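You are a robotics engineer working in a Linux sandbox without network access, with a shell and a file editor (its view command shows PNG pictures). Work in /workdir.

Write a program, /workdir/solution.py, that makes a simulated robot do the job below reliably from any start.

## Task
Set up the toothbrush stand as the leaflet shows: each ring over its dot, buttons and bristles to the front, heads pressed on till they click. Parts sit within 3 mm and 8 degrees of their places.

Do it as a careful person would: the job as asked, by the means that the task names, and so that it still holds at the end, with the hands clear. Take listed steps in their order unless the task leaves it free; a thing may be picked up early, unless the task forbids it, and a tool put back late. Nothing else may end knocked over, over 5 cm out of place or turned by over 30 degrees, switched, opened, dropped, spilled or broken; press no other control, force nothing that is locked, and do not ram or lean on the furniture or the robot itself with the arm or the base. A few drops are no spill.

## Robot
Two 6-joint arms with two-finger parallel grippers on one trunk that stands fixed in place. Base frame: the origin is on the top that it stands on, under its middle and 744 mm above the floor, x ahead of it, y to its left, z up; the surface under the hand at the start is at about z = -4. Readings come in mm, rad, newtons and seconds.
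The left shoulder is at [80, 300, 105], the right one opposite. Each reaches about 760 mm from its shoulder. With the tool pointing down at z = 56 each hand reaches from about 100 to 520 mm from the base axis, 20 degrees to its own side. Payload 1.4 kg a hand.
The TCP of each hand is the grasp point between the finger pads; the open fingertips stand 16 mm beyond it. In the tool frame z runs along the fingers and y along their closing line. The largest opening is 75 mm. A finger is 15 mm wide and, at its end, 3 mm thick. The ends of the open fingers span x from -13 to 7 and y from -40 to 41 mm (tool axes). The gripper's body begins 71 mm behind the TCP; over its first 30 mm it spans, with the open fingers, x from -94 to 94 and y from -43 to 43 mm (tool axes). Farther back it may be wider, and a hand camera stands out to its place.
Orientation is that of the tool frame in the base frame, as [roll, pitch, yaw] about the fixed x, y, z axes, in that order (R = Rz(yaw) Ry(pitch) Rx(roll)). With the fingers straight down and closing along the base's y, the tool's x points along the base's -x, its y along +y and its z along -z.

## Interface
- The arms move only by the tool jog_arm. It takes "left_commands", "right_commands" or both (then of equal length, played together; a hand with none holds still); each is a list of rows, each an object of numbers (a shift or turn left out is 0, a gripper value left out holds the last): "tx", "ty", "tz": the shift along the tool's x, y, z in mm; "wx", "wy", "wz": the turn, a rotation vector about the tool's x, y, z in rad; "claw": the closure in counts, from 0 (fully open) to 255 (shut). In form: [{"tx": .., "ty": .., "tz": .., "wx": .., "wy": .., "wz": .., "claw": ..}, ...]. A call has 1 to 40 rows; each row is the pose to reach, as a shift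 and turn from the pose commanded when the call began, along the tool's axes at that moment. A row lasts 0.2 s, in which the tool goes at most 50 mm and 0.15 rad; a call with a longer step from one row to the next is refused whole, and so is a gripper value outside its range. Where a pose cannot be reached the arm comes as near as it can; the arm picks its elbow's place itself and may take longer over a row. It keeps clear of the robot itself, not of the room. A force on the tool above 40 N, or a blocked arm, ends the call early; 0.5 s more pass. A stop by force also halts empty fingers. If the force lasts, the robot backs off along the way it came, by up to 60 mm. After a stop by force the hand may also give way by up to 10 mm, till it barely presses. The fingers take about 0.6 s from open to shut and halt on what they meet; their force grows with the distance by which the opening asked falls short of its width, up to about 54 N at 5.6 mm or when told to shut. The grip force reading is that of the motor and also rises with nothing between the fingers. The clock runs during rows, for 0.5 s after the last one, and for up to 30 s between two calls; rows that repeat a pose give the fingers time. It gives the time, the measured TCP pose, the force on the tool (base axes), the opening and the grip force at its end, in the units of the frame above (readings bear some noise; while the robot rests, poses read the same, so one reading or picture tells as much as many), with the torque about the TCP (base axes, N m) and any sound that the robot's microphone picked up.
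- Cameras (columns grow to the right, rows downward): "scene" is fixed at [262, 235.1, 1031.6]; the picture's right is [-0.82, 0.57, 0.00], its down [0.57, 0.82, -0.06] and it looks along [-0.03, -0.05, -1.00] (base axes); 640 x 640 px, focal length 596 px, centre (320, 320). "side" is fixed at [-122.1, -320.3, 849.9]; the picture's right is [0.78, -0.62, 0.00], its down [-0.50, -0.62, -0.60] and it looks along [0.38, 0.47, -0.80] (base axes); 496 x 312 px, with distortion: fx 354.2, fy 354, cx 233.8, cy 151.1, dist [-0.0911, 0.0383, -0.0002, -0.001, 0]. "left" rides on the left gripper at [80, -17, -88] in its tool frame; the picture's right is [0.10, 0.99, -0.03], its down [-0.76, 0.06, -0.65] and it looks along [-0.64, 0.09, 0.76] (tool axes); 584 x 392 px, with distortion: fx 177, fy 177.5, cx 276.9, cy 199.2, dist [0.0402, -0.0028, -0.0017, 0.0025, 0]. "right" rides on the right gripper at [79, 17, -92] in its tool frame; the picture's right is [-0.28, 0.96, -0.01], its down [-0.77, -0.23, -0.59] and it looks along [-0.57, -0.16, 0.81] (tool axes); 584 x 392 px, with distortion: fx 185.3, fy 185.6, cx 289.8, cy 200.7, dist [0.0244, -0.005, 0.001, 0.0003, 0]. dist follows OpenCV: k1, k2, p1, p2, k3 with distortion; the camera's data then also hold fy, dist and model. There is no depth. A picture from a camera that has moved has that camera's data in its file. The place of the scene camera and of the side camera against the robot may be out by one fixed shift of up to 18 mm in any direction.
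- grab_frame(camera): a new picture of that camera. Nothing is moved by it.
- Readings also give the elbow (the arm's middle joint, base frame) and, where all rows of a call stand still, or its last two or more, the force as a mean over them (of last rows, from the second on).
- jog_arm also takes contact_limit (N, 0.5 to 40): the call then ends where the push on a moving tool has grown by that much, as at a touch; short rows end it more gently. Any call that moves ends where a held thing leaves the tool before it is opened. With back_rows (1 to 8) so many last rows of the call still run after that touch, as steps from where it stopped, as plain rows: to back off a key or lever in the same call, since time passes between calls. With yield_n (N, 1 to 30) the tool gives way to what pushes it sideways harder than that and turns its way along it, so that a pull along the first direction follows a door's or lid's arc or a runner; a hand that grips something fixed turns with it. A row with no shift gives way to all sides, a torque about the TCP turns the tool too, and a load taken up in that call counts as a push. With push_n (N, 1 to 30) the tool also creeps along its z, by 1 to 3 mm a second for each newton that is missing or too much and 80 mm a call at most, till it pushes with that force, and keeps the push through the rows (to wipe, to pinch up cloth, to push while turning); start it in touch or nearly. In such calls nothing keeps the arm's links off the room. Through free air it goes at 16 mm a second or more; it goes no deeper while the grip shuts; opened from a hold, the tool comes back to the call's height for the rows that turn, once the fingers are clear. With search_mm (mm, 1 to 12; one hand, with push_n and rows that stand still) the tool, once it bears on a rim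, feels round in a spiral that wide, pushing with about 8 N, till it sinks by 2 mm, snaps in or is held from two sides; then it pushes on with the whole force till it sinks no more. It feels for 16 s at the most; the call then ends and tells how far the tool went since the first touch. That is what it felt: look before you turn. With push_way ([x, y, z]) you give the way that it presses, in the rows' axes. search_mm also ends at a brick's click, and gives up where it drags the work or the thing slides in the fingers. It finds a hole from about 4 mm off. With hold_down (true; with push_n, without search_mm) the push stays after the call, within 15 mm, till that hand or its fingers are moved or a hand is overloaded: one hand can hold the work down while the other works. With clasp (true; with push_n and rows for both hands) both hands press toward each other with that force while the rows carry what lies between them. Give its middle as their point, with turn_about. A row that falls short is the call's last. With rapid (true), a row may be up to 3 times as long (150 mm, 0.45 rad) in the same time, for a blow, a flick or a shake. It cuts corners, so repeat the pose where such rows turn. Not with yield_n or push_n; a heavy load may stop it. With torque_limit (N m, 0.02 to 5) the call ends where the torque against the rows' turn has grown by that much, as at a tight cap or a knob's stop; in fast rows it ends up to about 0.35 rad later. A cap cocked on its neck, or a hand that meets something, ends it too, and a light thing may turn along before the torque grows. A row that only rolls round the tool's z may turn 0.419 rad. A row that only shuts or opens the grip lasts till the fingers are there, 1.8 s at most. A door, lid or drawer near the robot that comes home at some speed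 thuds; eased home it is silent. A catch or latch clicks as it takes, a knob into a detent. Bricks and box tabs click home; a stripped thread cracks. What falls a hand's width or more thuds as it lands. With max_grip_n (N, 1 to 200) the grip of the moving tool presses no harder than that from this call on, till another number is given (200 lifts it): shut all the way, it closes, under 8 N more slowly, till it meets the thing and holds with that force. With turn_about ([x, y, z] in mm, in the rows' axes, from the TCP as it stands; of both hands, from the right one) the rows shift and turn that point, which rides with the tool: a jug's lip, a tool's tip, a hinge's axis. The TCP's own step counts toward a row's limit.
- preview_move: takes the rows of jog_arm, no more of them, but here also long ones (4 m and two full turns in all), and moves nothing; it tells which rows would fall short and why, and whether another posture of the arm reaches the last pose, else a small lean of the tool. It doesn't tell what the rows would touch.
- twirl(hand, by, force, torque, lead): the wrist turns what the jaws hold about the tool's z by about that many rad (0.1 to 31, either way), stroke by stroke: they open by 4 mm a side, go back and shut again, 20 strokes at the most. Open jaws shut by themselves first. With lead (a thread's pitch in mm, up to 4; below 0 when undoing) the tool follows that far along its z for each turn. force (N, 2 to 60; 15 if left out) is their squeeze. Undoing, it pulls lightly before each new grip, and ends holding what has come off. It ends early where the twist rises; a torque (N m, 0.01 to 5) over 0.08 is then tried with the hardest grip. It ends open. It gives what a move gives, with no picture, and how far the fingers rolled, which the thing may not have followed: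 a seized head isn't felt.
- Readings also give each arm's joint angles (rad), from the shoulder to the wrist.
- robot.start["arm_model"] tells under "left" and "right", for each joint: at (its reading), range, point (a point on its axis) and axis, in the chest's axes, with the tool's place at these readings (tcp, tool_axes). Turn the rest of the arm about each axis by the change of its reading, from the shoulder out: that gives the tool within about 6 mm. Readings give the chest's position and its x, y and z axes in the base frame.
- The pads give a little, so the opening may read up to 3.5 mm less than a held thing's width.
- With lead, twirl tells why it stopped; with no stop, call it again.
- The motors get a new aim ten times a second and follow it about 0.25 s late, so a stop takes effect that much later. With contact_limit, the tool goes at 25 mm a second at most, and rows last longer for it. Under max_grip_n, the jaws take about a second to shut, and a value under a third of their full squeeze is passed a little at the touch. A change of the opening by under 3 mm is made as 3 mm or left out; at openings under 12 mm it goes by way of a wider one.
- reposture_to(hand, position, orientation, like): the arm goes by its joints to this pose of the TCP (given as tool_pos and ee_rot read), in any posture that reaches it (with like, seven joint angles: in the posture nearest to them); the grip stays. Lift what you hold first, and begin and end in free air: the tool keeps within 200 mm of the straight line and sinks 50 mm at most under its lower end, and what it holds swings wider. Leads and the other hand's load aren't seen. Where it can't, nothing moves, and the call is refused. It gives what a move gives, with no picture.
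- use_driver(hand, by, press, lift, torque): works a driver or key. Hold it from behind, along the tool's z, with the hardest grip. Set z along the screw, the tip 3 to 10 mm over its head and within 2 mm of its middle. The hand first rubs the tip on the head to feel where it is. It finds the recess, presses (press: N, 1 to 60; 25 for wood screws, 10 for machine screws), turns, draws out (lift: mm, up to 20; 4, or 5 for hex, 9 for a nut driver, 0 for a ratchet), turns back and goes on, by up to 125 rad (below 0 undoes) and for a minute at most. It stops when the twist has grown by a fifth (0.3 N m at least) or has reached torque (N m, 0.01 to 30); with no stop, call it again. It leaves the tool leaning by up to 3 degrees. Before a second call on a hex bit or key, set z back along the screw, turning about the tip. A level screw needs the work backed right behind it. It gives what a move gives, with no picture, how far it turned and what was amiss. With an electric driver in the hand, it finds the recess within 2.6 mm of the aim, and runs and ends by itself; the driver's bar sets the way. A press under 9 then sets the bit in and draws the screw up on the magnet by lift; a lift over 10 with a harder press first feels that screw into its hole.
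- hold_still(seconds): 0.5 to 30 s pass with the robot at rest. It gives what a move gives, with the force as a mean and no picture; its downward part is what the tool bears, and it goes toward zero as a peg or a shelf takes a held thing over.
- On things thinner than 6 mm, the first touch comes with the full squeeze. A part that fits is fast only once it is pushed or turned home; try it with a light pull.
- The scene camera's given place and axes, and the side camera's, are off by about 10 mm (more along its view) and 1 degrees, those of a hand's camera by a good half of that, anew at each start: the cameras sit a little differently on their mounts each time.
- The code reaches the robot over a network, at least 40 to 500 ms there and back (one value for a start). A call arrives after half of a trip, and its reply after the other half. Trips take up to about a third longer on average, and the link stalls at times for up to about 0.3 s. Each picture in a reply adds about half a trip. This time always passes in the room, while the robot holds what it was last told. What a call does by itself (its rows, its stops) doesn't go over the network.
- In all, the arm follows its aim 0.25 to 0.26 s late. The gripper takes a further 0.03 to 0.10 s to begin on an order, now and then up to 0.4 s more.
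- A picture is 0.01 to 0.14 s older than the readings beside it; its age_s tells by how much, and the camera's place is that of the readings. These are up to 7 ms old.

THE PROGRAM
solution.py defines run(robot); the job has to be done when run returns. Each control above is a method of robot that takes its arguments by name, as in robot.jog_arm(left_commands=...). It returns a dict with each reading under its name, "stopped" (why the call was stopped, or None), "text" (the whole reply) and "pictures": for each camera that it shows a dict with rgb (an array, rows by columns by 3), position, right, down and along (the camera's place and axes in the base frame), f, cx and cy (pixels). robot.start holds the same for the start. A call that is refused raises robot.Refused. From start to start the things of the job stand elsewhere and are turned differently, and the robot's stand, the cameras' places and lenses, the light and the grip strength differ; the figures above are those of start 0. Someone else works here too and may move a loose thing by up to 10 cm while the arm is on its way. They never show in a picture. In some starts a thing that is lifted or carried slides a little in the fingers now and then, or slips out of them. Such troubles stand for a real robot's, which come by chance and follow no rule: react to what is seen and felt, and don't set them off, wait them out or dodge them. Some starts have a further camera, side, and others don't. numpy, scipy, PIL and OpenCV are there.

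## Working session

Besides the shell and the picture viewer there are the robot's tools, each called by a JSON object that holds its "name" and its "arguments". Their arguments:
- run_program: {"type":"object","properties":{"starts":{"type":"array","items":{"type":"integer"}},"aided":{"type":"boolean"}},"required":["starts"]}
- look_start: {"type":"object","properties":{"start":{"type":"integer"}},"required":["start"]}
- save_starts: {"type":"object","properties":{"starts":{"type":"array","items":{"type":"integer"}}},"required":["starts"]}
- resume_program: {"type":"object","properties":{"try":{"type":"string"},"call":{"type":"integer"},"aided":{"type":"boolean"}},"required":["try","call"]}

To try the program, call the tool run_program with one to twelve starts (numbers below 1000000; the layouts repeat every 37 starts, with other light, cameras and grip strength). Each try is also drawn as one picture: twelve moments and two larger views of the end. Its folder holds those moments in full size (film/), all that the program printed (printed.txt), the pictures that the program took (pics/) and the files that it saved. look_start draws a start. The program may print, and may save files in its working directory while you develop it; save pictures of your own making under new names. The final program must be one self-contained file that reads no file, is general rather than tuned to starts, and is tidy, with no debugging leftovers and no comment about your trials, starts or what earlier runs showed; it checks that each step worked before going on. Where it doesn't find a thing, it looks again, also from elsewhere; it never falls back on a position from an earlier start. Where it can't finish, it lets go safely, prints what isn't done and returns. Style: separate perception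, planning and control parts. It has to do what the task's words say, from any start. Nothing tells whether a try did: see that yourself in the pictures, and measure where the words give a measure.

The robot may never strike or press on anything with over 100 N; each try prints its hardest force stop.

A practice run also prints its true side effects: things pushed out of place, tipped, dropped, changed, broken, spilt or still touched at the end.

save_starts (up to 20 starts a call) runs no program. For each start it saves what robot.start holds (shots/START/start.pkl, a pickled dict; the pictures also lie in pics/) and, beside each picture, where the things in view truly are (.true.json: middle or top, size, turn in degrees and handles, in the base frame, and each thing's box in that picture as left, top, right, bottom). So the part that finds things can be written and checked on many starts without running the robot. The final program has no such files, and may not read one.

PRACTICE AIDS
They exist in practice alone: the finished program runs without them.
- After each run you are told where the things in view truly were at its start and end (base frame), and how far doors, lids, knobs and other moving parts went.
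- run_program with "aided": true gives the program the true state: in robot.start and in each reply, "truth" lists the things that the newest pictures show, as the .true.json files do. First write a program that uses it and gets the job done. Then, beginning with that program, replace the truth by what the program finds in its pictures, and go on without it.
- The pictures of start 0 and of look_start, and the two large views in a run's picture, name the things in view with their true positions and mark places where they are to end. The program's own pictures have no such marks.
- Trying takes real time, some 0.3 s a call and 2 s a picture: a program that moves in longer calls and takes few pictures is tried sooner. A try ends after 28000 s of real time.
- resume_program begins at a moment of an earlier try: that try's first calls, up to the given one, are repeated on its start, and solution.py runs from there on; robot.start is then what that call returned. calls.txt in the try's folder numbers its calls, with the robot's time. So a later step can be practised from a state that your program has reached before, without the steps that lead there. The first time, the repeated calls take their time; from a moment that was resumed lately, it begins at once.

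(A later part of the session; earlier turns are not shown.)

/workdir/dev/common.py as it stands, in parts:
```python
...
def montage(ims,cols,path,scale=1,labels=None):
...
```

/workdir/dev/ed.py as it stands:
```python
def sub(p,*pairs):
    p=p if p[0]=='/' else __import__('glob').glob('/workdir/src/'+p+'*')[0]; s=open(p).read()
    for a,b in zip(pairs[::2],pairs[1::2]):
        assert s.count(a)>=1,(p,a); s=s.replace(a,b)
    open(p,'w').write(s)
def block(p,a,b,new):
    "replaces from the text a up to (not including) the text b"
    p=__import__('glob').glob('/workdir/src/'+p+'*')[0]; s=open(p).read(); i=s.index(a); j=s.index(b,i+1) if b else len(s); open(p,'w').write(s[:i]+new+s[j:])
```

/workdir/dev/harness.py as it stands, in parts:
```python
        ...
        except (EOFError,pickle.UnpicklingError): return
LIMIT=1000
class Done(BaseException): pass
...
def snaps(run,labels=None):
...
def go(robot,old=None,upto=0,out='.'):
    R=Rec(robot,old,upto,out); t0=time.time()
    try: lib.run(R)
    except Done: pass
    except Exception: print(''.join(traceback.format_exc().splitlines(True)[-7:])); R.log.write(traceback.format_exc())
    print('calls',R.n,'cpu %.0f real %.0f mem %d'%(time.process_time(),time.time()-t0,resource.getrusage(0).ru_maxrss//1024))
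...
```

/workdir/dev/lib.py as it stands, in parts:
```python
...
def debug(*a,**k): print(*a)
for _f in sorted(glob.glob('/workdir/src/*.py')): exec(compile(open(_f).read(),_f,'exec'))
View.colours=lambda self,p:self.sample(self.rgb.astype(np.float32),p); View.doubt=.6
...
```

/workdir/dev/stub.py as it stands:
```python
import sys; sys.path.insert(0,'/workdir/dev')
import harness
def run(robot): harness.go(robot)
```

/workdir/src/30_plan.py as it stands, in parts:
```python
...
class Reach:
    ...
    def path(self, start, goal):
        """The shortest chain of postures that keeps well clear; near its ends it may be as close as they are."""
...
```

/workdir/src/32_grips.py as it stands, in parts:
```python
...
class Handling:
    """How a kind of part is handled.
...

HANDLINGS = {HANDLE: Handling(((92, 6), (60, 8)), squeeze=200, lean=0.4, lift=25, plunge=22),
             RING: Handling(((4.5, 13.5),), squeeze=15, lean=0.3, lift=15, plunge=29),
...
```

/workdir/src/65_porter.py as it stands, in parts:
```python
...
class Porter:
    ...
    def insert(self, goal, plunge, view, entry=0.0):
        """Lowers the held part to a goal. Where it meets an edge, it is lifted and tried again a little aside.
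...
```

```bash
cd /workdir && python - <<'E'
import sys; sys.path.insert(0,'dev')
from ed import *
sub('/workdir/dev/lib.py',"glob.glob('/workdir/src/*.py')","glob.glob(os.environ.get('SRC','/workdir/src')+'/*.py')")
sub('32',"Handling(((92, 6), (60, 8)), squeeze=200","Handling(((76, 6), (55, 8)), squeeze=200")
open('dev/stub.py','w').write("""import os,sys; sys.path.insert(0,'/workdir/dev'); os.environ['SRC']='/workdir/frozen'
import harness
def run(robot): harness.go(robot)
""")
open('dev/freeze.sh','w').write("cd /workdir; rm -rf frozen /tmp/stop; cp -r src frozen; cp dev/stub.py solution.py; [ -n \"$1\" ] && sed -i \"s/go(robot)/go(robot,$1)/\" solution.py; cat solution.py | tail -1\n")
E
cat dev/t46.py; cat dev/t54.py; (python dev/t46.py 0 > /tmp/a0 2>&1 & python dev/t46.py 1 > /tmp/a1 2>&1; wait; cat /tmp/a0 /tmp/a1 | cut -c1-250); python dev/t54.py | cut -c1-220
```

```text
from harness import *
lib.debug=lambda *a:None
class A: pass
for r in SURV[int(sys.argv[1])::2]:
    t0=time.time(); V,cal,sh,S,T=pscene(r); o=''; free=list(S.parts)
    rig=Rig.__new__(Rig); rig.arms={}; rig.held=None; rig.terrain=Terrain(S); rig.berths={h:READY for h in HANDS}; rig.park=lambda:None
    for h in HANDS:
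        a=rig.arms[h]=Arm.__new__(Arm); a.hand=h; a.calibration=cal[h]; a.shape=sh[h]; a.reading={h+'_gripper_width':30}
    rig.choose_berths(); o=str([rig.berths[h][0].round(1).item() for h in HANDS])
    def plan(p,pl):
        RR={h:rig.reach(a,p) for h,a in rig.arms.items()}
        return plan_transfer(p,S.site.spot(pl.spot),RR,lambda h,q:RR[h].room(np.array(q))[2].min()>-17,[])
    for pl in leaflet_places(S.site,S.parts):
        best=[(plan(p,pl),p) for p in free if pl.takes(p)]
        x,p=min(best,key=lambda a:a[0].cost if a[0] else np.inf); o+=' |'+p.kind.name[:2]
        for _ in range(4):
            if not x: o+=f' NONE{p.middle.round()}'; break
            o+=' %s%.0f'%(x.hand[0].upper(),x.cost)
            if x.to_seat: break
            p.pose=x.goal; o+=f' rest{p.middle.round()}'+'LY'*bool(p.lying); x=plan(p,pl)
        free.remove(p); p.pose=S.site.spot(pl.spot)
    print(r[-2:],o,'%.0fs'%(time.time()-t0),flush=True)
from harness import *
# carry time and way before each event
for run in sys.argv[1:]:
    it=stream(f'../runs/{run}/calls.pkl'); last=next(it); held=None; T=D=0; o=''
    for n,(name,k,r) in enumerate(it,1):
        if 'left_tool_pos' not in r: continue
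        h='left' if 'left_commands' in k or 'left' in k.values() else 'right'
        if held: T+=r['t']-last['t']; D+=norm(np.subtract(r[held+'_tool_pos'],last[held+'_tool_pos']))
        if 'max_grip_n' in k: held=h; w=r[h+'_gripper_width']; o+=f' {n}:'; t0=r['t']
        elif name=='jog_arm' and 'claw' in k[h+'_commands'][0]: held=None
        elif held and abs(r[held+'_gripper_width']-w)>.55: o+=f"[{w}->{r[held+'_gripper_width']} t{r['t']:.0f} +{r['t']-t0:.0f} T{T:.0f} D{D:.0f}]"; w=r[held+'_gripper_width']; held=held if w>1 else None
        last=r
        if n>1000: break
    print(run,o,'total',round(T),round(D))
t3 [1.0, -0.3] |ha L1 |ha L1 |ha L1 |ri L3 |ri L3 |ri L3 |he R3 |he R2 |he R1 |co L1 |co R2 |co R2 |cu R1 |cu L8 rest[185. 580.  23.]LY L1 13s
t1 [1.3, -0.0] |ha L1 |ha L1 |ha L1 |ri L2 |ri L4 |ri L2 |he L2 |he L2 |he R2 |co L1 |co L2 |co R2 |cu L1 |cu L1 9s
t4 [1.3, -0.6] |ha L1 |ha L1 |ha L1 |ri L2 |ri L3 |ri L2 |he R2 |he R2 |he R2 |co R2 |co R1 |co R2 |cu L1 |cu R1 9s
t9 [1.3, -0.3] |ha L1 |ha L1 |ha L2 |ri L2 |ri L2 |ri L2 |he R2 |he R2 |he R1 |co L2 |co R1 |co R1 |cu L1 |cu L1 9s
19 [1.3, -0.6] |ha L1 |ha L1 |ha L1 |ri L3 |ri L3 |ri L3 |he R2 |he R3 |he R1 |co R2 |co R2 |co R4 |cu L1 |cu R1 10s
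21 [1.3, -1.3] |ha L1 |ha L2 |ha L1 |ri L3 |ri L3 |ri L3 |he R2 |he R1 |he R1 |co R2 |co R1 |co R1 |cu L1 |cu R1 8s
24 [1.3, -1.3] |ha R2 |ha L2 |ha L4 |ri R3 |ri R3 |ri R3 |he R2 |he R2 |he R6 |co R1 |co R1 |co R5 rest[ 335. -440.   19.] R1 |cu R1 |cu R1 9s
13 [1.3, -1.3] |ha R1 |ha R1 |ha R1 |ri R2 |ri R3 |ri R2 |he R1 |he R1 |he R1 |co R2 |co R5 rest[ 230. -110.   13.] R1 |co R5 rest[ 380. -245.   11.]LY R2 |cu R1 |cu R1 14s
t2 [1.0, -0.6] |ha L1 |ha L2 |ha L3 |ri L3 |ri L3 |ri L2 |he R2 |he R2 |he R1 |co L1 |co R1 |co R1 |cu L1 |cu R1 8s
t5 [1.0, -0.3] |ha L1 |ha L2 |ha L4 |ri L3 |ri L3 |ri L2 |he R2 |he R3 |he R1 |co L2 |co R2 |co R2 |cu R1 |cu L1 11s
12 [1.3, -0.3] |ha L1 |ha L4 |ha L2 |ri L2 |ri L3 |ri L6 rest[335. 385.   7.] L3 |he L1 |he L2 |he R1 |co L1 |co L2 |co L6 rest[215. -80.  16.] L1 |cu L1 |cu L1 12s
20 [1.3, -1.3] |ha R1 |ha R2 |ha R4 |ri R3 |ri R3 |ri R3 |he R1 |he R1 |he R2 |co R1 |co R1 |co R1 |cu R1 |cu R1 7s
23 [1.3, -1.3] |ha R1 |ha R3 |ha R4 |ri R2 |ri R2 |ri R2 |he R1 |he R2 |he R2 |co R1 |co R1 |co R3 |cu R1 |cu R1 8s
30 [1.3, -1.3] |ha L1 |ha L2 |ha L4 |ri L3 |ri L3 |ri L2 |he R1 |he R1 |he R1 |co R1 |co R1 |co R5 rest[ 365. -290.   20.]LY R1 |cu L1 |cu R1 15s
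```

```bash
cd /workdir && sed -i 's/Handling(((76, 6), (55, 8)), squeeze=200/Handling(((76, 6), (55, 8)), squeeze=35/' src/32_grips.py && sed -i 's/^LIMIT=1000/LIMIT=850/' dev/harness.py && sh dev/freeze.sh && cd dev && python t54.py 021_start2 021_start4 021_start9 021_start20; cat trace.py; df -h /workdir | tail -1; du -sh ../runs
```

```text
def run(robot): harness.go(robot)
021_start2  85: 118:[23.3->22.2 t302 +17 T49 D767][22.2->21.3 t308 +23 T54 D787] 400: 427: 607: 674: 712: 753: 808:[21.6->0.0 t2303 +7 T548 D3835] 835: 875: 923: 963: total 663 5005
021_start4  88:[20.4->19.7 t202 +2 T2 D24] 441: 919: total 1287 4022
021_start9  89: 118:[22.0->20.1 t284 +11 T35 D753][20.1->0.0 t445 +173 T196 D1158] 276: 428: 465: 502: 548: 589: 620:[47.4->46.8 t1660 +56 T410 D4175] total 428 4237
021_start20  94: 127: 153: 189: 214: 242: 273: 301: 330: 374: 414: 455: 486: 515: 546: 575: total 388 5181
"prints when things moved (aided runs): trace.py run [first last]"
from harness import *
it=stream(f'/workdir/runs/{sys.argv[1]}/calls.pkl'); s=next(it); known=[]; a,b=(map(int,sys.argv[2:4]) if len(sys.argv)>2 else (0,0)); last=s
for i,(n,k,r) in enumerate(it,1):
    if 'left_tool_pos' in r: last=r
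    h='left' if 'left_commands' in k or 'left' in k.values() else 'right'; tcp=np.array(last[h+'_tool_pos']); out=''; T=[t for t in r.get('truth') or [] if 'yaw' in t]; free=list(known); new=[]
    for t in T:
        m=[o for o in free if o['name']==t['name'] and norm(np.subtract(o['centre'],t['centre']))<(0.5 if a<=i<=b else 2.5) and abs(wrap(np.radians(o['yaw']-t['yaw'])))<.1]
        if m: free.remove(m[0])
        else: new.append(t)
    for t in new:
        m=[o for o in free if o['name']==t['name']]; cnt=sum(o['name']==t['name'] for o in known)
        if not m or (i<80 and cnt<{'handle':3,'head':3,'cover':3,'cup':2,'ring':1,'stand':1}.get(t['name'].split()[-1],9)): known.append(dict(t)); continue
        o=min(m,key=lambda o:norm(np.subtract(o['centre'],t['centre'])))
        if a<=i<=b or norm(tcp-t['centre'])>45: out+=f" | {t['name'].split()[-1]} {np.int_(o['centre'])}->{np.int_(t['centre'])} y{o['yaw']:.0f}->{t['yaw']:.0f} t{t['tilt']}"
        o.update(t)
    if out or a<=i<=b: print(i,n[:4],h[0],len(k.get(h+'_commands',[])),last['t'],tcp.round(1),last[h+'_wrist_force'],last[h+'_gripper_width'],out,r.get('heard') or '',r.get('stopped') or '')
/dev/vda        252G  7.0G   75G   9% /
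5.4G	../runs
```

{"name": "run_program", "arguments": {"starts": [0,1,3,5,6,7], "aided": true}}

```text
start 0: the program ran to its end; ended at 1883 s after 851 calls; force stops 1, the hardest at 122 N; side effects: none; picture: runs/024_start0/film.png
truly, at the start (base frame, mm): toothbrush handle middle [272.0, 417.0, 82.0], turned -67.0 degrees; pink ring middle [331.0, 289.0, 10.0], turned 130.0 degrees; brush cover middle [227.0, -256.0, 19.0], turned -1.0 degrees; toothbrush handle middle [347.0, 407.0, 82.0], turned 136.0 degrees; teal ring middle [409.0, 319.0, 10.0], turned 122.0 degrees; brush cover middle [120.0, 17.0, 10.0], turned 54.0 degrees; toothbrush handle middle [421.0, 398.0, 82.0], turned -140.0 degrees; yellow ring middle [255.0, 346.0, 10.0], turned 53.0 degrees; brush cover middle [430.0, -11.0, 19.0], turned -177.0 degrees; mint rinsing cup middle [422.0, 142.0, 44.0], turned -120.0 degrees; mint rinsing cup middle [438.0, -122.0, 44.0], turned -122.0 degrees; brush head middle [211.0, -206.0, 42.0], turned -93.0 degrees; brush head middle [265.0, -234.0, 42.0], turned -170.0 degrees; brush head middle [355.0, -205.0, 42.0], turned -164.0 degrees; blue pyjama shorts middle [254.0, -452.0, 29.0], its own corners (two of the hem, then the upper outer ends) [[238.0, -498.0, -3.0], [356.0, -507.0, -3.0], [383.0, -401.0, 1.0], [238.0, -356.0, -1.0]], the middle of its top edge [333.0, -440.0, -3.0], 19% lying open; toothbrush work board middle [446.0, 77.0, 8.0], turned -97.0 degrees
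truly, at the end (base frame, mm): toothbrush handle middle [282.0, 43.0, 100.0], turned -97.0 degrees; pink ring middle [296.0, 154.0, 152.0], turned -163.0 degrees; brush cover middle [280.0, 44.0, 220.0], turned 134.0 degrees; toothbrush handle middle [289.0, 99.0, 100.0], turned -97.0 degrees; teal ring middle [289.0, 99.0, 152.0], turned 86.0 degrees; brush cover middle [295.0, 154.0, 220.0], turned 129.0 degrees; toothbrush handle middle [297.0, 154.0, 100.0], turned -97.0 degrees; yellow ring middle [282.0, 44.0, 152.0], turned 62.0 degrees; brush cover middle [430.0, -11.0, 19.0], turned -177.0 degrees; mint rinsing cup middle [422.0, 143.0, 44.0], turned -120.0 degrees; mint rinsing cup middle [438.0, -121.0, 44.0], turned -119.0 degrees; brush head middle [295.0, 154.0, 194.0], turned -99.0 degrees; brush head middle [231.0, -139.0, 42.0], turned -68.0 degrees; brush head middle [280.0, 43.0, 194.0], turned -97.0 degrees; toothbrush stand middle [277.0, 100.0, 25.0], turned -97.0 degrees; toothbrush work board middle [446.0, 78.0, 8.0], turned -97.0 degrees
[306] white head (left): the right arm was stopped: stopped in row 10 (right hand): the held thing left the tool; the commanded pose is 
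[434] white head (middle): the right arm was stopped: stopped in row 6 (right hand): the force on the tool passed its limit at 122 N (th
[444] white head (middle): the white head is not where it should be
[464] white head (middle): the fingers do not get to the white head
[473] white head (middle): the white head is not where it should be
[663] white head (middle): the left arm was stopped: row 1 (row 1: the arm can't take that pose from this posture; short by 0.0 mm and 0
calls 851 cpu 205 real 2517 mem 425

start 1: the program ran to its end; ended at 1281 s after 851 calls; force stops 0; side effects: none; picture: runs/024_start1/film.png
truly, at the start (base frame, mm): toothbrush handle middle [136.0, 474.0, 78.0], turned 79.0 degrees; pink ring middle [232.0, 404.0, 8.0], turned 146.0 degrees; brush cover middle [126.0, -64.0, 8.0], turned -10.0 degrees; toothbrush handle middle [206.0, 492.0, 78.0], turned -111.0 degrees; teal ring middle [150.0, 363.0, 8.0], turned 141.0 degrees; brush cover middle [245.0, -196.0, 8.0], turned -86.0 degrees; toothbrush handle middle [276.0, 510.0, 78.0], turned 144.0 degrees; yellow ring middle [298.0, 402.0, 8.0], turned -159.0 degrees; brush cover middle [465.0, 46.0, 17.0], turned 176.0 degrees; mint rinsing cup middle [393.0, 217.0, 41.0], turned -118.0 degrees; mint rinsing cup middle [416.0, 148.0, 41.0], turned 122.0 degrees; brush head middle [277.0, -100.0, 39.0], turned -120.0 degrees; brush head middle [364.0, -77.0, 39.0], turned -99.0 degrees; brush head middle [429.0, -63.0, 39.0], turned -61.0 degrees; blue pyjama shorts middle [430.0, -331.0, 28.0], its own corners (two of the hem, then the upper outer ends) [[432.0, -379.0, -4.0], [545.0, -344.0, -4.0], [531.0, -235.0, 0.0], [380.0, -247.0, -2.0]], the middle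 of its top edge [499.0, -291.0, -4.0], 19% lying open; toothbrush work board middle [412.0, 232.0, 6.0], turned -76.0 degrees
truly, at the end (base frame, mm): toothbrush handle middle [278.0, 142.0, 95.0], turned -77.0 degrees; pink ring middle [251.0, 246.0, 146.0], turned -169.0 degrees; brush cover middle [249.0, 245.0, 210.0], turned 101.0 degrees; toothbrush handle middle [251.0, 246.0, 95.0], turned -78.0 degrees; teal ring middle [264.0, 194.0, 146.0], turned 170.0 degrees; brush cover middle [276.0, 143.0, 210.0], turned 4.0 degrees; toothbrush handle middle [264.0, 194.0, 95.0], turned -76.0 degrees; yellow ring middle [278.0, 142.0, 146.0], turned -145.0 degrees; brush cover middle [263.0, 193.0, 210.0], turned 168.0 degrees; mint rinsing cup middle [393.0, 217.0, 41.0], turned -118.0 degrees; mint rinsing cup middle [416.0, 148.0, 41.0], turned 122.0 degrees; brush head middle [276.0, 142.0, 185.0], turned -74.0 degrees; brush head middle [249.0, 246.0, 185.0], turned -74.0 degrees; brush head middle [263.0, 194.0, 185.0], turned -77.0 degrees; toothbrush stand middle [253.0, 191.0, 23.0], turned -76.0 degrees; toothbrush work board middle [412.0, 232.0, 6.0], turned -76.0 degrees
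[394] teal ring (middle): the left arm was stopped: stopped in row 5 (left hand): the held thing left the tool; the commanded pose is no
calls 851 cpu 96 real 1596 mem 434

start 3: the program ran to its end; ended at 1138 s after 634 calls; force stops 0; side effects: none; picture: runs/024_start3/film.png
truly, at the start (base frame, mm): toothbrush handle middle [333.0, 419.0, 84.0], turned 61.0 degrees; pink ring middle [456.0, 266.0, 12.0], turned 169.0 degrees; brush cover middle [127.0, 36.0, 13.0], turned -157.0 degrees; toothbrush handle middle [406.0, 405.0, 84.0], turned -29.0 degrees; teal ring middle [323.0, 343.0, 12.0], turned 54.0 degrees; brush cover middle [373.0, -145.0, 22.0], turned 144.0 degrees; toothbrush handle middle [479.0, 392.0, 84.0], turned -12.0 degrees; yellow ring middle [363.0, 315.0, 12.0], turned 145.0 degrees; brush cover middle [415.0, -102.0, 22.0], turned 93.0 degrees; mint rinsing cup middle [202.0, 328.0, 23.0], turned 125.0 degrees; mint rinsing cup middle [431.0, -2.0, 47.0], turned 5.0 degrees; brush head middle [234.0, -204.0, 44.0], turned -117.0 degrees; brush head middle [318.0, -203.0, 44.0], turned -86.0 degrees; brush head middle [375.0, -228.0, 44.0], turned -112.0 degrees; blue pyjama shorts middle [266.0, -444.0, 32.0], its own corners (two of the hem, then the upper outer ends) [[247.0, -489.0, 0.0], [364.0, -505.0, 0.0], [397.0, -400.0, 3.0], [255.0, -348.0, 2.0]], the middle of its top edge [345.0, -437.0, 0.0], 19% lying open; toothbrush stand middle [321.0, 104.0, 28.0], turned -100.0 degrees
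truly, at the end (base frame, mm): toothbrush handle middle [342.0, 156.0, 102.0], turned -100.0 degrees; pink ring middle [342.0, 157.0, 154.0], turned 153.0 degrees; brush cover middle [341.0, 156.0, 220.0], turned -100.0 degrees; toothbrush handle middle [323.0, 48.0, 102.0], turned -99.0 degrees; teal ring middle [332.0, 102.0, 154.0], turned 68.0 degrees; brush cover middle [329.0, 102.0, 220.0], turned -151.0 degrees; toothbrush handle middle [332.0, 102.0, 102.0], turned -100.0 degrees; yellow ring middle [323.0, 48.0, 154.0], turned 128.0 degrees; brush cover middle [320.0, 47.0, 220.0], turned 156.0 degrees; mint rinsing cup middle [344.0, 226.0, 64.0], turned -90.0 degrees; mint rinsing cup middle [299.0, -20.0, 64.0], turned 39.0 degrees; brush head middle [341.0, 157.0, 195.0], turned -103.0 degrees; brush head middle [331.0, 102.0, 195.0], turned -102.0 degrees; brush head middle [321.0, 48.0, 195.0], turned -89.0 degrees; blue pyjama shorts middle [266.0, -444.0, 32.0], its own corners (two of the hem, then the upper outer ends) [[247.0, -489.0, 0.0], [364.0, -505.0, 0.0], [397.0, -400.0, 3.0], [255.0, -348.0, 2.0]], the middle of its top edge [345.0, -437.0, 0.0], 19% lying open; green coupling middle [341.0, 586.0, 16.0], turned -110.0 degrees
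[634] The toothbrush stand is set up.
calls 634 cpu 104 real 1379 mem 416

start 5: the program ran to its end; ended at 1365 s after 601 calls; force stops 0; side effects: none; picture: runs/024_start5/film.png
truly, at the start (base frame, mm): toothbrush handle middle [327.0, 415.0, 78.0], turned -34.0 degrees; pink ring middle [364.0, 318.0, 8.0], turned 149.0 degrees; brush cover middle [63.0, -142.0, 8.0], turned -142.0 degrees; toothbrush handle middle [399.0, 403.0, 78.0], turned 169.0 degrees; teal ring middle [437.0, 344.0, 8.0], turned 145.0 degrees; brush cover middle [319.0, -149.0, 17.0], turned 123.0 degrees; toothbrush handle middle [470.0, 390.0, 78.0], turned -155.0 degrees; yellow ring middle [303.0, 336.0, 8.0], turned 64.0 degrees; brush cover middle [470.0, -179.0, 17.0], turned 68.0 degrees; mint rinsing cup middle [503.0, 269.0, 41.0], turned 173.0 degrees; mint rinsing cup middle [397.0, -29.0, 41.0], turned -100.0 degrees; brush head middle [237.0, -182.0, 39.0], turned -85.0 degrees; brush head middle [284.0, -181.0, 39.0], turned -131.0 degrees; brush head middle [386.0, -201.0, 39.0], turned -92.0 degrees; green coupling middle [330.0, 590.0, 12.0], turned -109.0 degrees; blue pyjama shorts middle [265.0, -441.0, 28.0], its own corners (two of the hem, then the upper outer ends) [[247.0, -486.0, -4.0], [364.0, -501.0, -4.0], [397.0, -396.0, -1.0], [254.0, -345.0, -2.0]], the middle of its top edge [344.0, -433.0, -4.0], 19% lying open
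truly, at the end (base frame, mm): toothbrush handle middle [320.0, 52.0, 96.0], turned -99.0 degrees; pink ring middle [339.0, 159.0, 146.0], turned 95.0 degrees; brush cover middle [318.0, 52.0, 212.0], turned 96.0 degrees; toothbrush handle middle [329.0, 105.0, 96.0], turned -100.0 degrees; teal ring middle [330.0, 105.0, 146.0], turned 77.0 degrees; brush cover middle [337.0, 158.0, 211.0], turned 121.0 degrees; toothbrush handle middle [339.0, 158.0, 96.0], turned -100.0 degrees; yellow ring middle [321.0, 52.0, 146.0], turned -42.0 degrees; brush cover middle [327.0, 106.0, 212.0], turned 141.0 degrees; mint rinsing cup middle [339.0, 228.0, 59.0], turned 103.0 degrees; mint rinsing cup middle [297.0, -14.0, 59.0], turned -57.0 degrees; brush head middle [328.0, 105.0, 186.0], turned -100.0 degrees; brush head middle [319.0, 52.0, 186.0], turned -99.0 degrees; brush head middle [337.0, 159.0, 186.0], turned -101.0 degrees; blue pyjama shorts middle [265.0, -441.0, 28.0], its own corners (two of the hem, then the upper outer ends) [[247.0, -486.0, -4.0], [364.0, -501.0, -4.0], [397.0, -396.0, -1.0], [254.0, -345.0, -2.0]], the middle of its top edge [344.0, -433.0, -4.0], 19% lying open; green coupling middle [330.0, 590.0, 12.0], turned -109.0 degrees
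[601] The toothbrush stand is set up.
calls 601 cpu 102 real 1568 mem 413

start 6: the program ran to its end; ended at 1347 s after 623 calls; force stops 0; side effects: none; picture: runs/024_start6/film.png
truly, at the start (base frame, mm): toothbrush handle middle [249.0, 176.0, 75.0], turned -52.0 degrees; pink ring middle [247.0, 108.0, 8.0], turned 81.0 degrees; brush cover middle [415.0, -349.0, 16.0], turned -135.0 degrees; toothbrush handle middle [319.0, 180.0, 75.0], turned 67.0 degrees; teal ring middle [396.0, 110.0, 8.0], turned -56.0 degrees; brush cover middle [282.0, -490.0, 8.0], turned 31.0 degrees; toothbrush handle middle [389.0, 185.0, 75.0], turned 69.0 degrees; yellow ring middle [314.0, 86.0, 8.0], turned -63.0 degrees; brush cover middle [550.0, -313.0, 16.0], turned -3.0 degrees; mint rinsing cup middle [459.0, -66.0, 40.0], turned 167.0 degrees; mint rinsing cup middle [447.0, -249.0, 40.0], turned -21.0 degrees; brush head middle [298.0, -413.0, 38.0], turned -81.0 degrees; brush head middle [372.0, -394.0, 38.0], turned -146.0 degrees; brush head middle [448.0, -392.0, 38.0], turned -94.0 degrees; inlet block middle [459.0, 410.0, 43.0], turned -86.0 degrees; orange coupling middle [296.0, 362.0, 12.0], turned -96.0 degrees
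truly, at the end (base frame, mm): toothbrush handle middle [326.0, -168.0, 92.0], turned -86.0 degrees; pink ring middle [317.0, -63.0, 142.0], turned 11.0 degrees; brush cover middle [320.0, -116.0, 205.0], turned -116.0 degrees; toothbrush handle middle [322.0, -115.0, 92.0], turned -85.0 degrees; teal ring middle [322.0, -115.0, 142.0], turned -52.0 degrees; brush cover middle [315.0, -64.0, 205.0], turned 72.0 degrees; toothbrush handle middle [318.0, -63.0, 92.0], turned -86.0 degrees; yellow ring middle [326.0, -168.0, 142.0], turned -78.0 degrees; brush cover middle [324.0, -167.0, 205.0], turned -37.0 degrees; mint rinsing cup middle [319.0, -233.0, 57.0], turned -180.0 degrees; mint rinsing cup middle [303.0, 2.0, 57.0], turned -122.0 degrees; brush head middle [316.0, -63.0, 180.0], turned -88.0 degrees; brush head middle [320.0, -116.0, 180.0], turned -85.0 degrees; brush head middle [324.0, -168.0, 180.0], turned -87.0 degrees; blue coupling middle [246.0, 418.0, 12.0], turned -96.0 degrees; green coupling middle [203.0, 355.0, 12.0], turned -96.0 degrees
[240] yellow ring (right): the yellow ring seems to have been moved
[623] The toothbrush stand is set up.
calls 623 cpu 119 real 1512 mem 432

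start 7: the program ran to its end; ended at 1331 s after 625 calls; force stops 0; side effects: none; picture: runs/024_start7/film.png
truly, at the start (base frame, mm): toothbrush handle middle [159.0, 451.0, 82.0], turned 153.0 degrees; pink ring middle [237.0, 386.0, 10.0], turned -162.0 degrees; brush cover middle [221.0, -205.0, 20.0], turned -95.0 degrees; toothbrush handle middle [233.0, 458.0, 82.0], turned 140.0 degrees; teal ring middle [316.0, 392.0, 10.0], turned -164.0 degrees; brush cover middle [343.0, -240.0, 11.0], turned 70.0 degrees; toothbrush handle middle [306.0, 465.0, 82.0], turned -35.0 degrees; yellow ring middle [192.0, 361.0, 10.0], turned -140.0 degrees; brush cover middle [422.0, -100.0, 20.0], turned -170.0 degrees; mint rinsing cup middle [396.0, 163.0, 44.0], turned -154.0 degrees; mint rinsing cup middle [349.0, 21.0, 44.0], turned -9.0 degrees; brush head middle [230.0, -152.0, 42.0], turned -140.0 degrees; brush head middle [285.0, -146.0, 42.0], turned 2.0 degrees; brush head middle [375.0, -138.0, 42.0], turned -115.0 degrees; blue pyjama shorts middle [329.0, -397.0, 30.0], its own corners (two of the hem, then the upper outer ends) [[323.0, -445.0, -2.0], [440.0, -429.0, -2.0], [444.0, -319.0, 1.0], [293.0, -307.0, 0.0]], the middle of its top edge [403.0, -369.0, -2.0], 19% lying open; toothbrush leaflet middle [560.0, 236.0, 137.0], turned -85.0 degrees
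truly, at the end (base frame, mm): toothbrush handle middle [239.0, 201.0, 100.0], turned -86.0 degrees; pink ring middle [240.0, 201.0, 152.0], turned 131.0 degrees; brush cover middle [221.0, -205.0, 20.0], turned -95.0 degrees; toothbrush handle middle [249.0, 91.0, 100.0], turned -85.0 degrees; teal ring middle [245.0, 147.0, 152.0], turned -155.0 degrees; brush cover middle [343.0, -240.0, 11.0], turned 70.0 degrees; toothbrush handle middle [244.0, 146.0, 100.0], turned -84.0 degrees; yellow ring middle [249.0, 92.0, 152.0], turned -119.0 degrees; brush cover middle [238.0, 201.0, 218.0], turned 161.0 degrees; mint rinsing cup middle [245.0, 20.0, 62.0], turned -87.0 degrees; mint rinsing cup middle [222.0, 269.0, 62.0], turned 125.0 degrees; brush head middle [238.0, 157.0, 200.0], turned -92.0 degrees; brush head middle [298.0, 127.0, 13.0], turned 7.0 degrees; brush head middle [238.0, 201.0, 192.0], turned -84.0 degrees; blue pyjama shorts middle [328.0, -397.0, 27.0], its own corners (two of the hem, then the upper outer ends) [[323.0, -445.0, -2.0], [440.0, -429.0, -2.0], [444.0, -319.0, 1.0], [292.0, -307.0, -1.0]], the middle of its top edge [403.0, -368.0, -2.0], 19% lying open; green coupling middle [133.0, 642.0, 14.0], turned -39.0 degrees
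[238] pink ring (left): the pink ring seems to have been moved
[379] white head (middle): the white head is not where it should be
[481] white head (right): no camera can get a clear view
[481] white head (right): no camera can get a clear view
[481] white head (right): no camera can get a clear view
[481] white head (right): no camera can get a clear view
[625] Not done: white head (middle), white head (right), blue cover (middle), blue cover (right).
calls 625 cpu 118 real 1571 mem 429
```

```bash
cd /workdir/dev && awk '$1>=296 && $1<=500' ../runs/024_start0/log.txt | cut -c1-230 | grep -v "press" | head -90; python trace.py 024_start0 428 438 | awk '$1>=296 && $1<=500' | cut -c1-330
```

```text
298 watch
301 at grip white head [ 356 -207   44] y105 t0 s0.73 {d[ 0.9 -1.9  2. ] dy-1 t0} 0.68 [0.3 0.5 0.9]
302 gripped 13.30 14.78 [0.  0.3 1.2]
304 lifted white head [ 355 -207   65] y105 t1 s0.73 {d[ 1.1 -1.7  1.7] dy-2 t1}
305 HEARD thud stopped in row 10 (right hand): the held thing left the tool; the commanded pose is now the measured one
306 PRINT white head (left): the right arm was stopped: stopped in row 10 (right hand): the held thing left the tool; the commanded pose is now the measured one
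311 search white [359. -47.  18.]
311    last white head [340 -57  15] y106 t88 s0.84 {d[-0.5 -1.1  3.4] dy-88 t88}
315 examine white head [ 214 -206   44] y177 t0 s0.82 {d[ 2.7 -0.5  2.1] dy-0 t0}
315    found white head [ 212 -207   44] y178 t0 s0.80 {d[ 1.4 -1.2  2.5] dy1 t0}
315 plan white head (left) right 2.57 True
318 watch
321 at grip white head [ 213 -207   44] y178 t0 s0.80 {d[ 1.8 -1.   2.4] dy1 t0} 0.50 [0.7 0.3 1.1]
322 gripped 13.60 14.78 [-0.2 -0.5 -0.7]
324 lifted white head [ 214 -207   69] y178 t0 s0.80 {d[ 0.1 -1.2  2.4] dy1 t1}
326 hover white head [294 150 230] y173 t0 s0.80 {d[0.1 0.1 0.5] dy1 t0} 13.60
326    target 0.74 0.50 [ 0.21  0.21 -1.  ]
332    lower 9.00 [ 0.13  0.58 -2.95] [1.1 1.8 1.1]
333    lower -0.50 [0.74 1.32 0.87] [1.6 2.8 2.3]
334 down white head [296 154 205] y173 t0 s0.80 {d[ 0.3 -1.   1.6] dy2 t1}
341 HEARD snap None
353 examine white head [297 153 195] y173 t0 s0.80 {d[1.7 0.7 0.5] dy2 t1}
353    found white head [296 152 197] y171 t0 s0.68 {d[1.  0.4 2.6] dy-0 t1}
353 verify white head (left) 0.38 -2.17
357 examine white head [ 266 -236   44] y100 t0 s0.81 {d[ 1.3 -1.7  2.4] dy0 t0}
357    found white head [ 265 -237   44] y100 t0 s0.59 {d[ 0.1 -3.3  2. ] dy-0 t0}
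357 plan white head (middle) right 1.95 True
360 watch
366 at grip white head [ 265 -237   44] y100 t0 s0.59 {d[ 0.5 -2.8  2.1] dy-0 t0} 1.16 [-3.6 -2.2  8.7]
367 gripped 13.60 14.78 [-2.  -1.1  3.8]
369 lifted white head [ 268 -234   72] y99 t1 s0.59 {d[ 5.8 -2.4 28.8] dy-2 t13}
371 hover white head [288 100 234] y173 t1 s0.59 {d[ 1.9  5.8 28.6] dy-2 t13} 12.60
371    target 0.66 0.77 [-0.15  0.76 -1.46]
380    lower 9.00 [ 7.3   9.42 18.56] [ 0.7 -2.2 14.8]
381 jam white head [294 105 231] y173 t4 s0.59 {d[ 0.1  4.  27.2] dy-2 t17}
391    lower 9.00 [ 5.17  6.61 16.73] [ 0.1 -4.  16.5]
392 jam white head [293 105 229] y173 t4 s0.59 {d[-0.5  3.6 25.4] dy-2 t17}
402    lower 9.00 [-3.37 -6.72 17.73] [ 0.9 -0.7 11.8]
403 jam white head [283  88 230] y173 t2 s0.59 {d[-0.8  2.9 26.4] dy-1 t16}
413    lower 9.00 [5.1  4.18 7.56] [ 0.2 -3.4 20.9]
414 jam white head [291 103 220] y173 t2 s0.59 {d[-1.8  2.  17.3] dy-1 t19}
424    lower 9.00 [ 3.75  5.34 15.85] [ 0.5 -1.7 12.1]
425 jam white head [293 101 228] y173 t4 s0.59 {d[-0.6  1.8 26.5] dy-1 t23}
433 HEARD None stopped in row 6 (right hand): the force on the tool passed its limit at 122 N (the readings are from after the stop); the commanded pose is now the measured one
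434 PRINT white head (middle): the right arm was stopped: stopped in row 6 (right hand): the force on the tool passed its limit at 122 N (the readings are from after the stop); the commanded pose is now the measured one
435 HEARD thud None
440 examine white head [294 112 200] y173 t1 s0.59 {d[ -1.  -42.1   6. ] dy2 t0}
440    found white head [294 113  62] y56 t0 s0.16 {d[-70.5   6.9  49.4] dy-25 t92}
444 examine white head [294 112 200] y173 t1 s0.59 {d[ -1.  -42.1   6. ] dy2 t0}
444    found white head [294 113  62] y96 t0 s0.16 {d[-70.5   6.9  49.4] dy15 t92}
444 PRINT white head (middle): the white head is not where it should be
448 search white [294. 112.  36.]
448    last white head [365 105  15] y-4 t88 s0.76 {d[-0.4 -0.7  2.4] dy-85 t92}
452 examine white head [340 -57  15] y106 t88 s0.84 {d[-0.5 -1.1  3.4] dy-88 t88}
452    found white head [340 -57  15] y109 t88 s0.89 {d[-0.4 -0.8  3.1] dy-85 t88}
452 plan white head (middle) right 10.08 False
455 watch
464 at grip white head [340 -57  15] y109 t88 s0.89 {d[-6.4 16.1  2.2] dy84 t92} 13.55 [-1.6 -1.4  2.1]
464 PRINT white head (middle): the fingers do not get to the white head
469 examine white head [340 -57  15] y109 t88 s0.89 {d[-7.4 16.1  2.2] dy84 t92}
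469    found white head [338 -56  16] y106 t90 s0.00 {d[-8.6 16.5  3.1] dy81 t92}
473 examine white head [340 -57  15] y109 t88 s0.89 {d[-7.4 16.1  2.2] dy84 t92}
473    found white head [339 -56  17] y-76 t90 s0.00 {d[-8.3 16.5  3.8] dy-101 t92}
473 PRINT white head (middle): the white head is not where it should be
478 search white [340. -57.  18.]
478    last white head [345 -73  15] y-62 t89 s0.82 {d[-1.9  0.1  1.7] dy-87 t92}
482 examine white head [345 -73  15] y-62 t89 s0.82 {d[-1.9  0.1  1.7] dy-87 t92}
482    found white head [345 -73  15] y-54 t89 s0.77 {d[-1.8 -0.3  2.2] dy-79 t92}
482 plan white head (right) right 6.91 False
485 watch
494 at grip white head [345 -73  15] y-54 t89 s0.77 {d[-1.8 -0.2  2.1] dy-79 t92} 1.98 [0.7 1.2 1.8]
495 gripped 13.30 14.95 [1.4 1.6 2.9]
497 lifted white head [334 -83  28] y-24 t85 s0.77 {d[-1.1  1.   2. ] dy-49 t88}
500 hover white head [ 229 -146   47] y157 t2 s0.77 {d[-0.3 -2.6  2.5] dy7 t4} 12.90
305 jog_ r 25 650.0 [353.5 -22.5 186.9] [-1.6, -0.7, -1.4] 0.0  | head [ 354 -205   63]->[340 -56  12] y-163->-76 t88 thud stopped in row 10 (right hand): the held thing left the tool; the commanded pose is now the measured one
335 jog_ r 2 717.9 [295.  145.1 198.9] [-0.9, -1.9, -0.4] 13.6  | ring [296 153 153]->[294 151 153] y-163->-163 t1 | handle [297 153 100]->[295 151 100] y-97->-97 t1  
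339 jog_ r 2 722.2 [296.  146.  191.5] [-0.3, 1.2, 13.5] 13.6  | handle [295 151 100]->[297 153 100] y-97->-97 t0  
370 jog_ r 26 787.3 [288.4  97.8 228.8] [-0.6, -2.1, -1.0] 12.6  | handle [288  97 101]->[285 102 101] y-98->-98 t5 | ring [289  97 153]->[282 105 153] y85->84 t5  
372 jog_ r 6 789.6 [294.2  99.  228.9] [1.8, 1.3, 4.9] 12.6  | handle [285 102 101]->[288 104 101] y-98->-98 t6 | ring [282 105 153]->[286 108 153] y84->85 t6  
374 jog_ r 5 793.2 [295.7 101.2 227.5] [0.9, 0.8, 10.1] 12.6  | ring [286 108 153]->[288 111 153] y85->85 t7  
377 jog_ r 5 798.4 [294.4 102.9 227.1] [0.1, -1.3, 12.4] 12.6  | handle [288 104 101]->[290 106 101] y-98->-97 t7  
381 grab r 0 804.3 [294.8 103.5 226.2] [0.7, -2.2, 14.8] 12.6  | ring [288 111 153]->[290 113 153] y85->86 t8  
402 jog_ r 14 844.1 [283.9  86.  225. ] [0.9, -0.7, 11.8] 12.6  | handle [290 106 101]->[284  99 101] y-97->-96 t4 | ring [290 113 153]->[280  99 153] y86->87 t4  
404 jog_ r 7 846.5 [292.9  98.7 224.8] [-0.3, -1.7, 12.1] 12.6  | handle [284  99 101]->[289 105 101] y-96->-95 t6 | ring [280  99 153]->[289 110 153] y87->87 t6  
405 jog_ r 8 848.8 [293.6 102.5 226.5] [1.2, -0.7, 10.3] 12.6  | ring [289 110 153]->[289 113 153] y87->88 t7  
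412 jog_ r 4 860.6 [291.3 101.4 219.5] [0.8, -3.0, 22.7] 12.6  | handle [289 105 101]->[289 108 101] y-95->-94 t8  
424 jog_ r 16 889.5 [294.2  99.2 223.4] [0.5, -1.7, 12.1] 12.6  | ring [289 113 153]->[291 115 153] y88->89 t8  
428 jog_ r 8 896.1 [294.8 100.5 223.3] [-0.2, -1.5, 12.7] 12.6  | handle [282  42 101]->[282  42 100] y-98->-98 t0 | ring [296 153 152]->[296 154 152] y-163->-163 t0 | cover [ 227 -256   19]->[ 227 -255   19] y-1->-1 t0 | handle [289 108 101]->[290 108 101] y-94->-94 t8 | handle [297 153 100]->[297 154 100] y-97->-97 t0 | ring [
429 jog_ r 8 898.4 [293.4  99.8 221.1] [0.1, -3.7, 15.0] 12.6  | head [295 100 202]->[295 100 203] y-96->-96 t22  
430 jog_ r 6 900.3 [295.5 102.1 221.3] [-1.3, -6.1, 18.0] 12.6  | handle [290 108 101]->[291 109 101] y-94->-94 t9 | ring [291 115 153]->[292 116 153] y89->89 t9 | head [295 100 203]->[296 101 202] y-96->-96 t22  
431 jog_ r 7 902.4 [293.7  99.7 218.8] [0.0, -4.2, 19.6] 12.6  | handle [291 109 101]->[290 109 101] y-94->-94 t9  
432 jog_ r 4 903.9 [293.5  99.7 220. ] [-0.7, -4.1, 20.2] 12.6  | ring [292 116 153]->[291 116 153] y89->89 t9  
433 jog_ r 6 906.1 [296.5 109.7 197.8] [0.5, -0.1, 3.2] 12.6  | handle [290 109 101]->[290 108 101] y-94->-94 t8 | ring [291 116 153]->[291 115 153] y89->91 t8 | head [296 101 202]->[298 115 178] y-96->-94 t33  stopped in row 6 (right hand): the force on the tool passed its limit at 122 N (the readings are from after the stop); 
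434 repo r 0 907.0 [294.  110.3 195.4] [1.1, -0.6, 14.4] 12.6  | head [298 115 178]->[297 115 178] y-94->-94 t34  
435 jog_ r 3 908.5 [296.2 107.1 195.3] [1.5, -2.5, 15.2] 32.3  | handle [290 108 101]->[287 108 101] y-94->-95 t8 | ring [291 115 153]->[285 116 153] y91->90 t8 | ring [282  43 152]->[281  43 152] y62->62 t0 | head [297 115 178]->[365 106  13] y-94->171 t92 thud 
436 jog_ r 12 911.7 [264.7  44.6 202.6] [0.8, 0.1, -1.2] 32.6  | handle [282  42 100]->[282  43 100] y-98->-97 t0 | handle [287 108 101]->[289  99 100] y-95->-97 t0 | ring [285 116 153]->[289  99 152] y90->86 t0 | ring [281  43 152]->[281  44 152] y62->62 t0  
437 jog_ r 23 920.0 [360.8 114.2 161.8] [-2.2, -1.6, -1.3] 32.6   
438 grab r 0 920.0 [360.8 114.2 161.8] [-2.2, -1.6, -1.3] 32.6   
```

```bash
cd /workdir/dev && python trace.py 024_start0 360 371 | awk '$1>=360 && $1<=371' | cut -c1-250; python - <<'E'
from harness import *
ims=[];lab=[]
for l,n,V,S,p,T in snaps('024_start0',('at grip','lifted','hover','examine')):
    if n in (357,366,369,371):
        for v in V: ims.append(v.rgb[::-1,::-1]); lab.append(f'{l} {n}')
montage(ims,3,'a.png',1.0,lab)
E
ls pics/a.png ../pics/a.png
```

```text
360 grab r 0 767.9 [ 304.9 -238.9   73.1] [-0.1, -0.2, 0.5] 32.6  | handle [282  42 101]->[282  41 100] y-98->-98 t0 | handle [288  97 101]->[289  97 100] y-98->-98 t0 | ring [289  97 153]->[289  97 152] y85->85 t0 | ring [282  42 153]->[282  42 152]
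361 jog_ r 10 771.0 [ 265.  -235.6   38.2] [2.0, -0.5, 0.7] 32.6   
362 jog_ r 4 772.5 [ 263.5 -236.    34.1] [-3.6, 1.4, 7.2] 32.6   
363 jog_ r 4 774.0 [ 263.5 -235.5   34.1] [-3.7, -1.4, 7.1] 32.3  | head [295 152 194]->[295 153 194] y-99->-99 t1  
364 jog_ r 4 775.5 [ 263.7 -236.4   34. ] [-2.7, -1.7, 7.2] 32.3   
365 jog_ r 4 777.0 [ 263.5 -235.8   33.9] [-3.6, -2.2, 8.7] 32.3   
366 grab r 0 777.0 [ 263.5 -235.8   33.9] [-3.6, -2.2, 8.7] 32.3   
367 jog_ r 3 778.8 [ 264.9 -233.2   33.2] [-2.0, -1.1, 3.8] 13.6  | head [ 265 -234   42]->[ 265 -233   42] y-170->-170 t1  
368 jog_ r 8 781.1 [ 267.4 -233.4   61.5] [0.7, 0.0, -0.5] 12.6  | head [ 265 -233   42]->[ 262 -232   43] y-170->-169 t13  
369 grab r 0 781.1 [ 267.4 -233.4   61.5] [0.7, 0.0, -0.5] 12.6   
370 jog_ r 26 787.3 [288.4  97.8 228.8] [-0.6, -2.1, -1.0] 12.6  | handle [289  97 100]->[285 102 101] y-98->-98 t5 | ring [289  97 152]->[282 105 153] y85->84 t5 | head [ 262 -232   43]->[286  94 205] y-169->-95 t13  
371 grab r 0 787.3 [288.4  97.8 228.8] [-0.6, -2.1, -1.0] 12.6   
../pics/a.pngls: cannot access 'pics/a.png': No such file or directory
```

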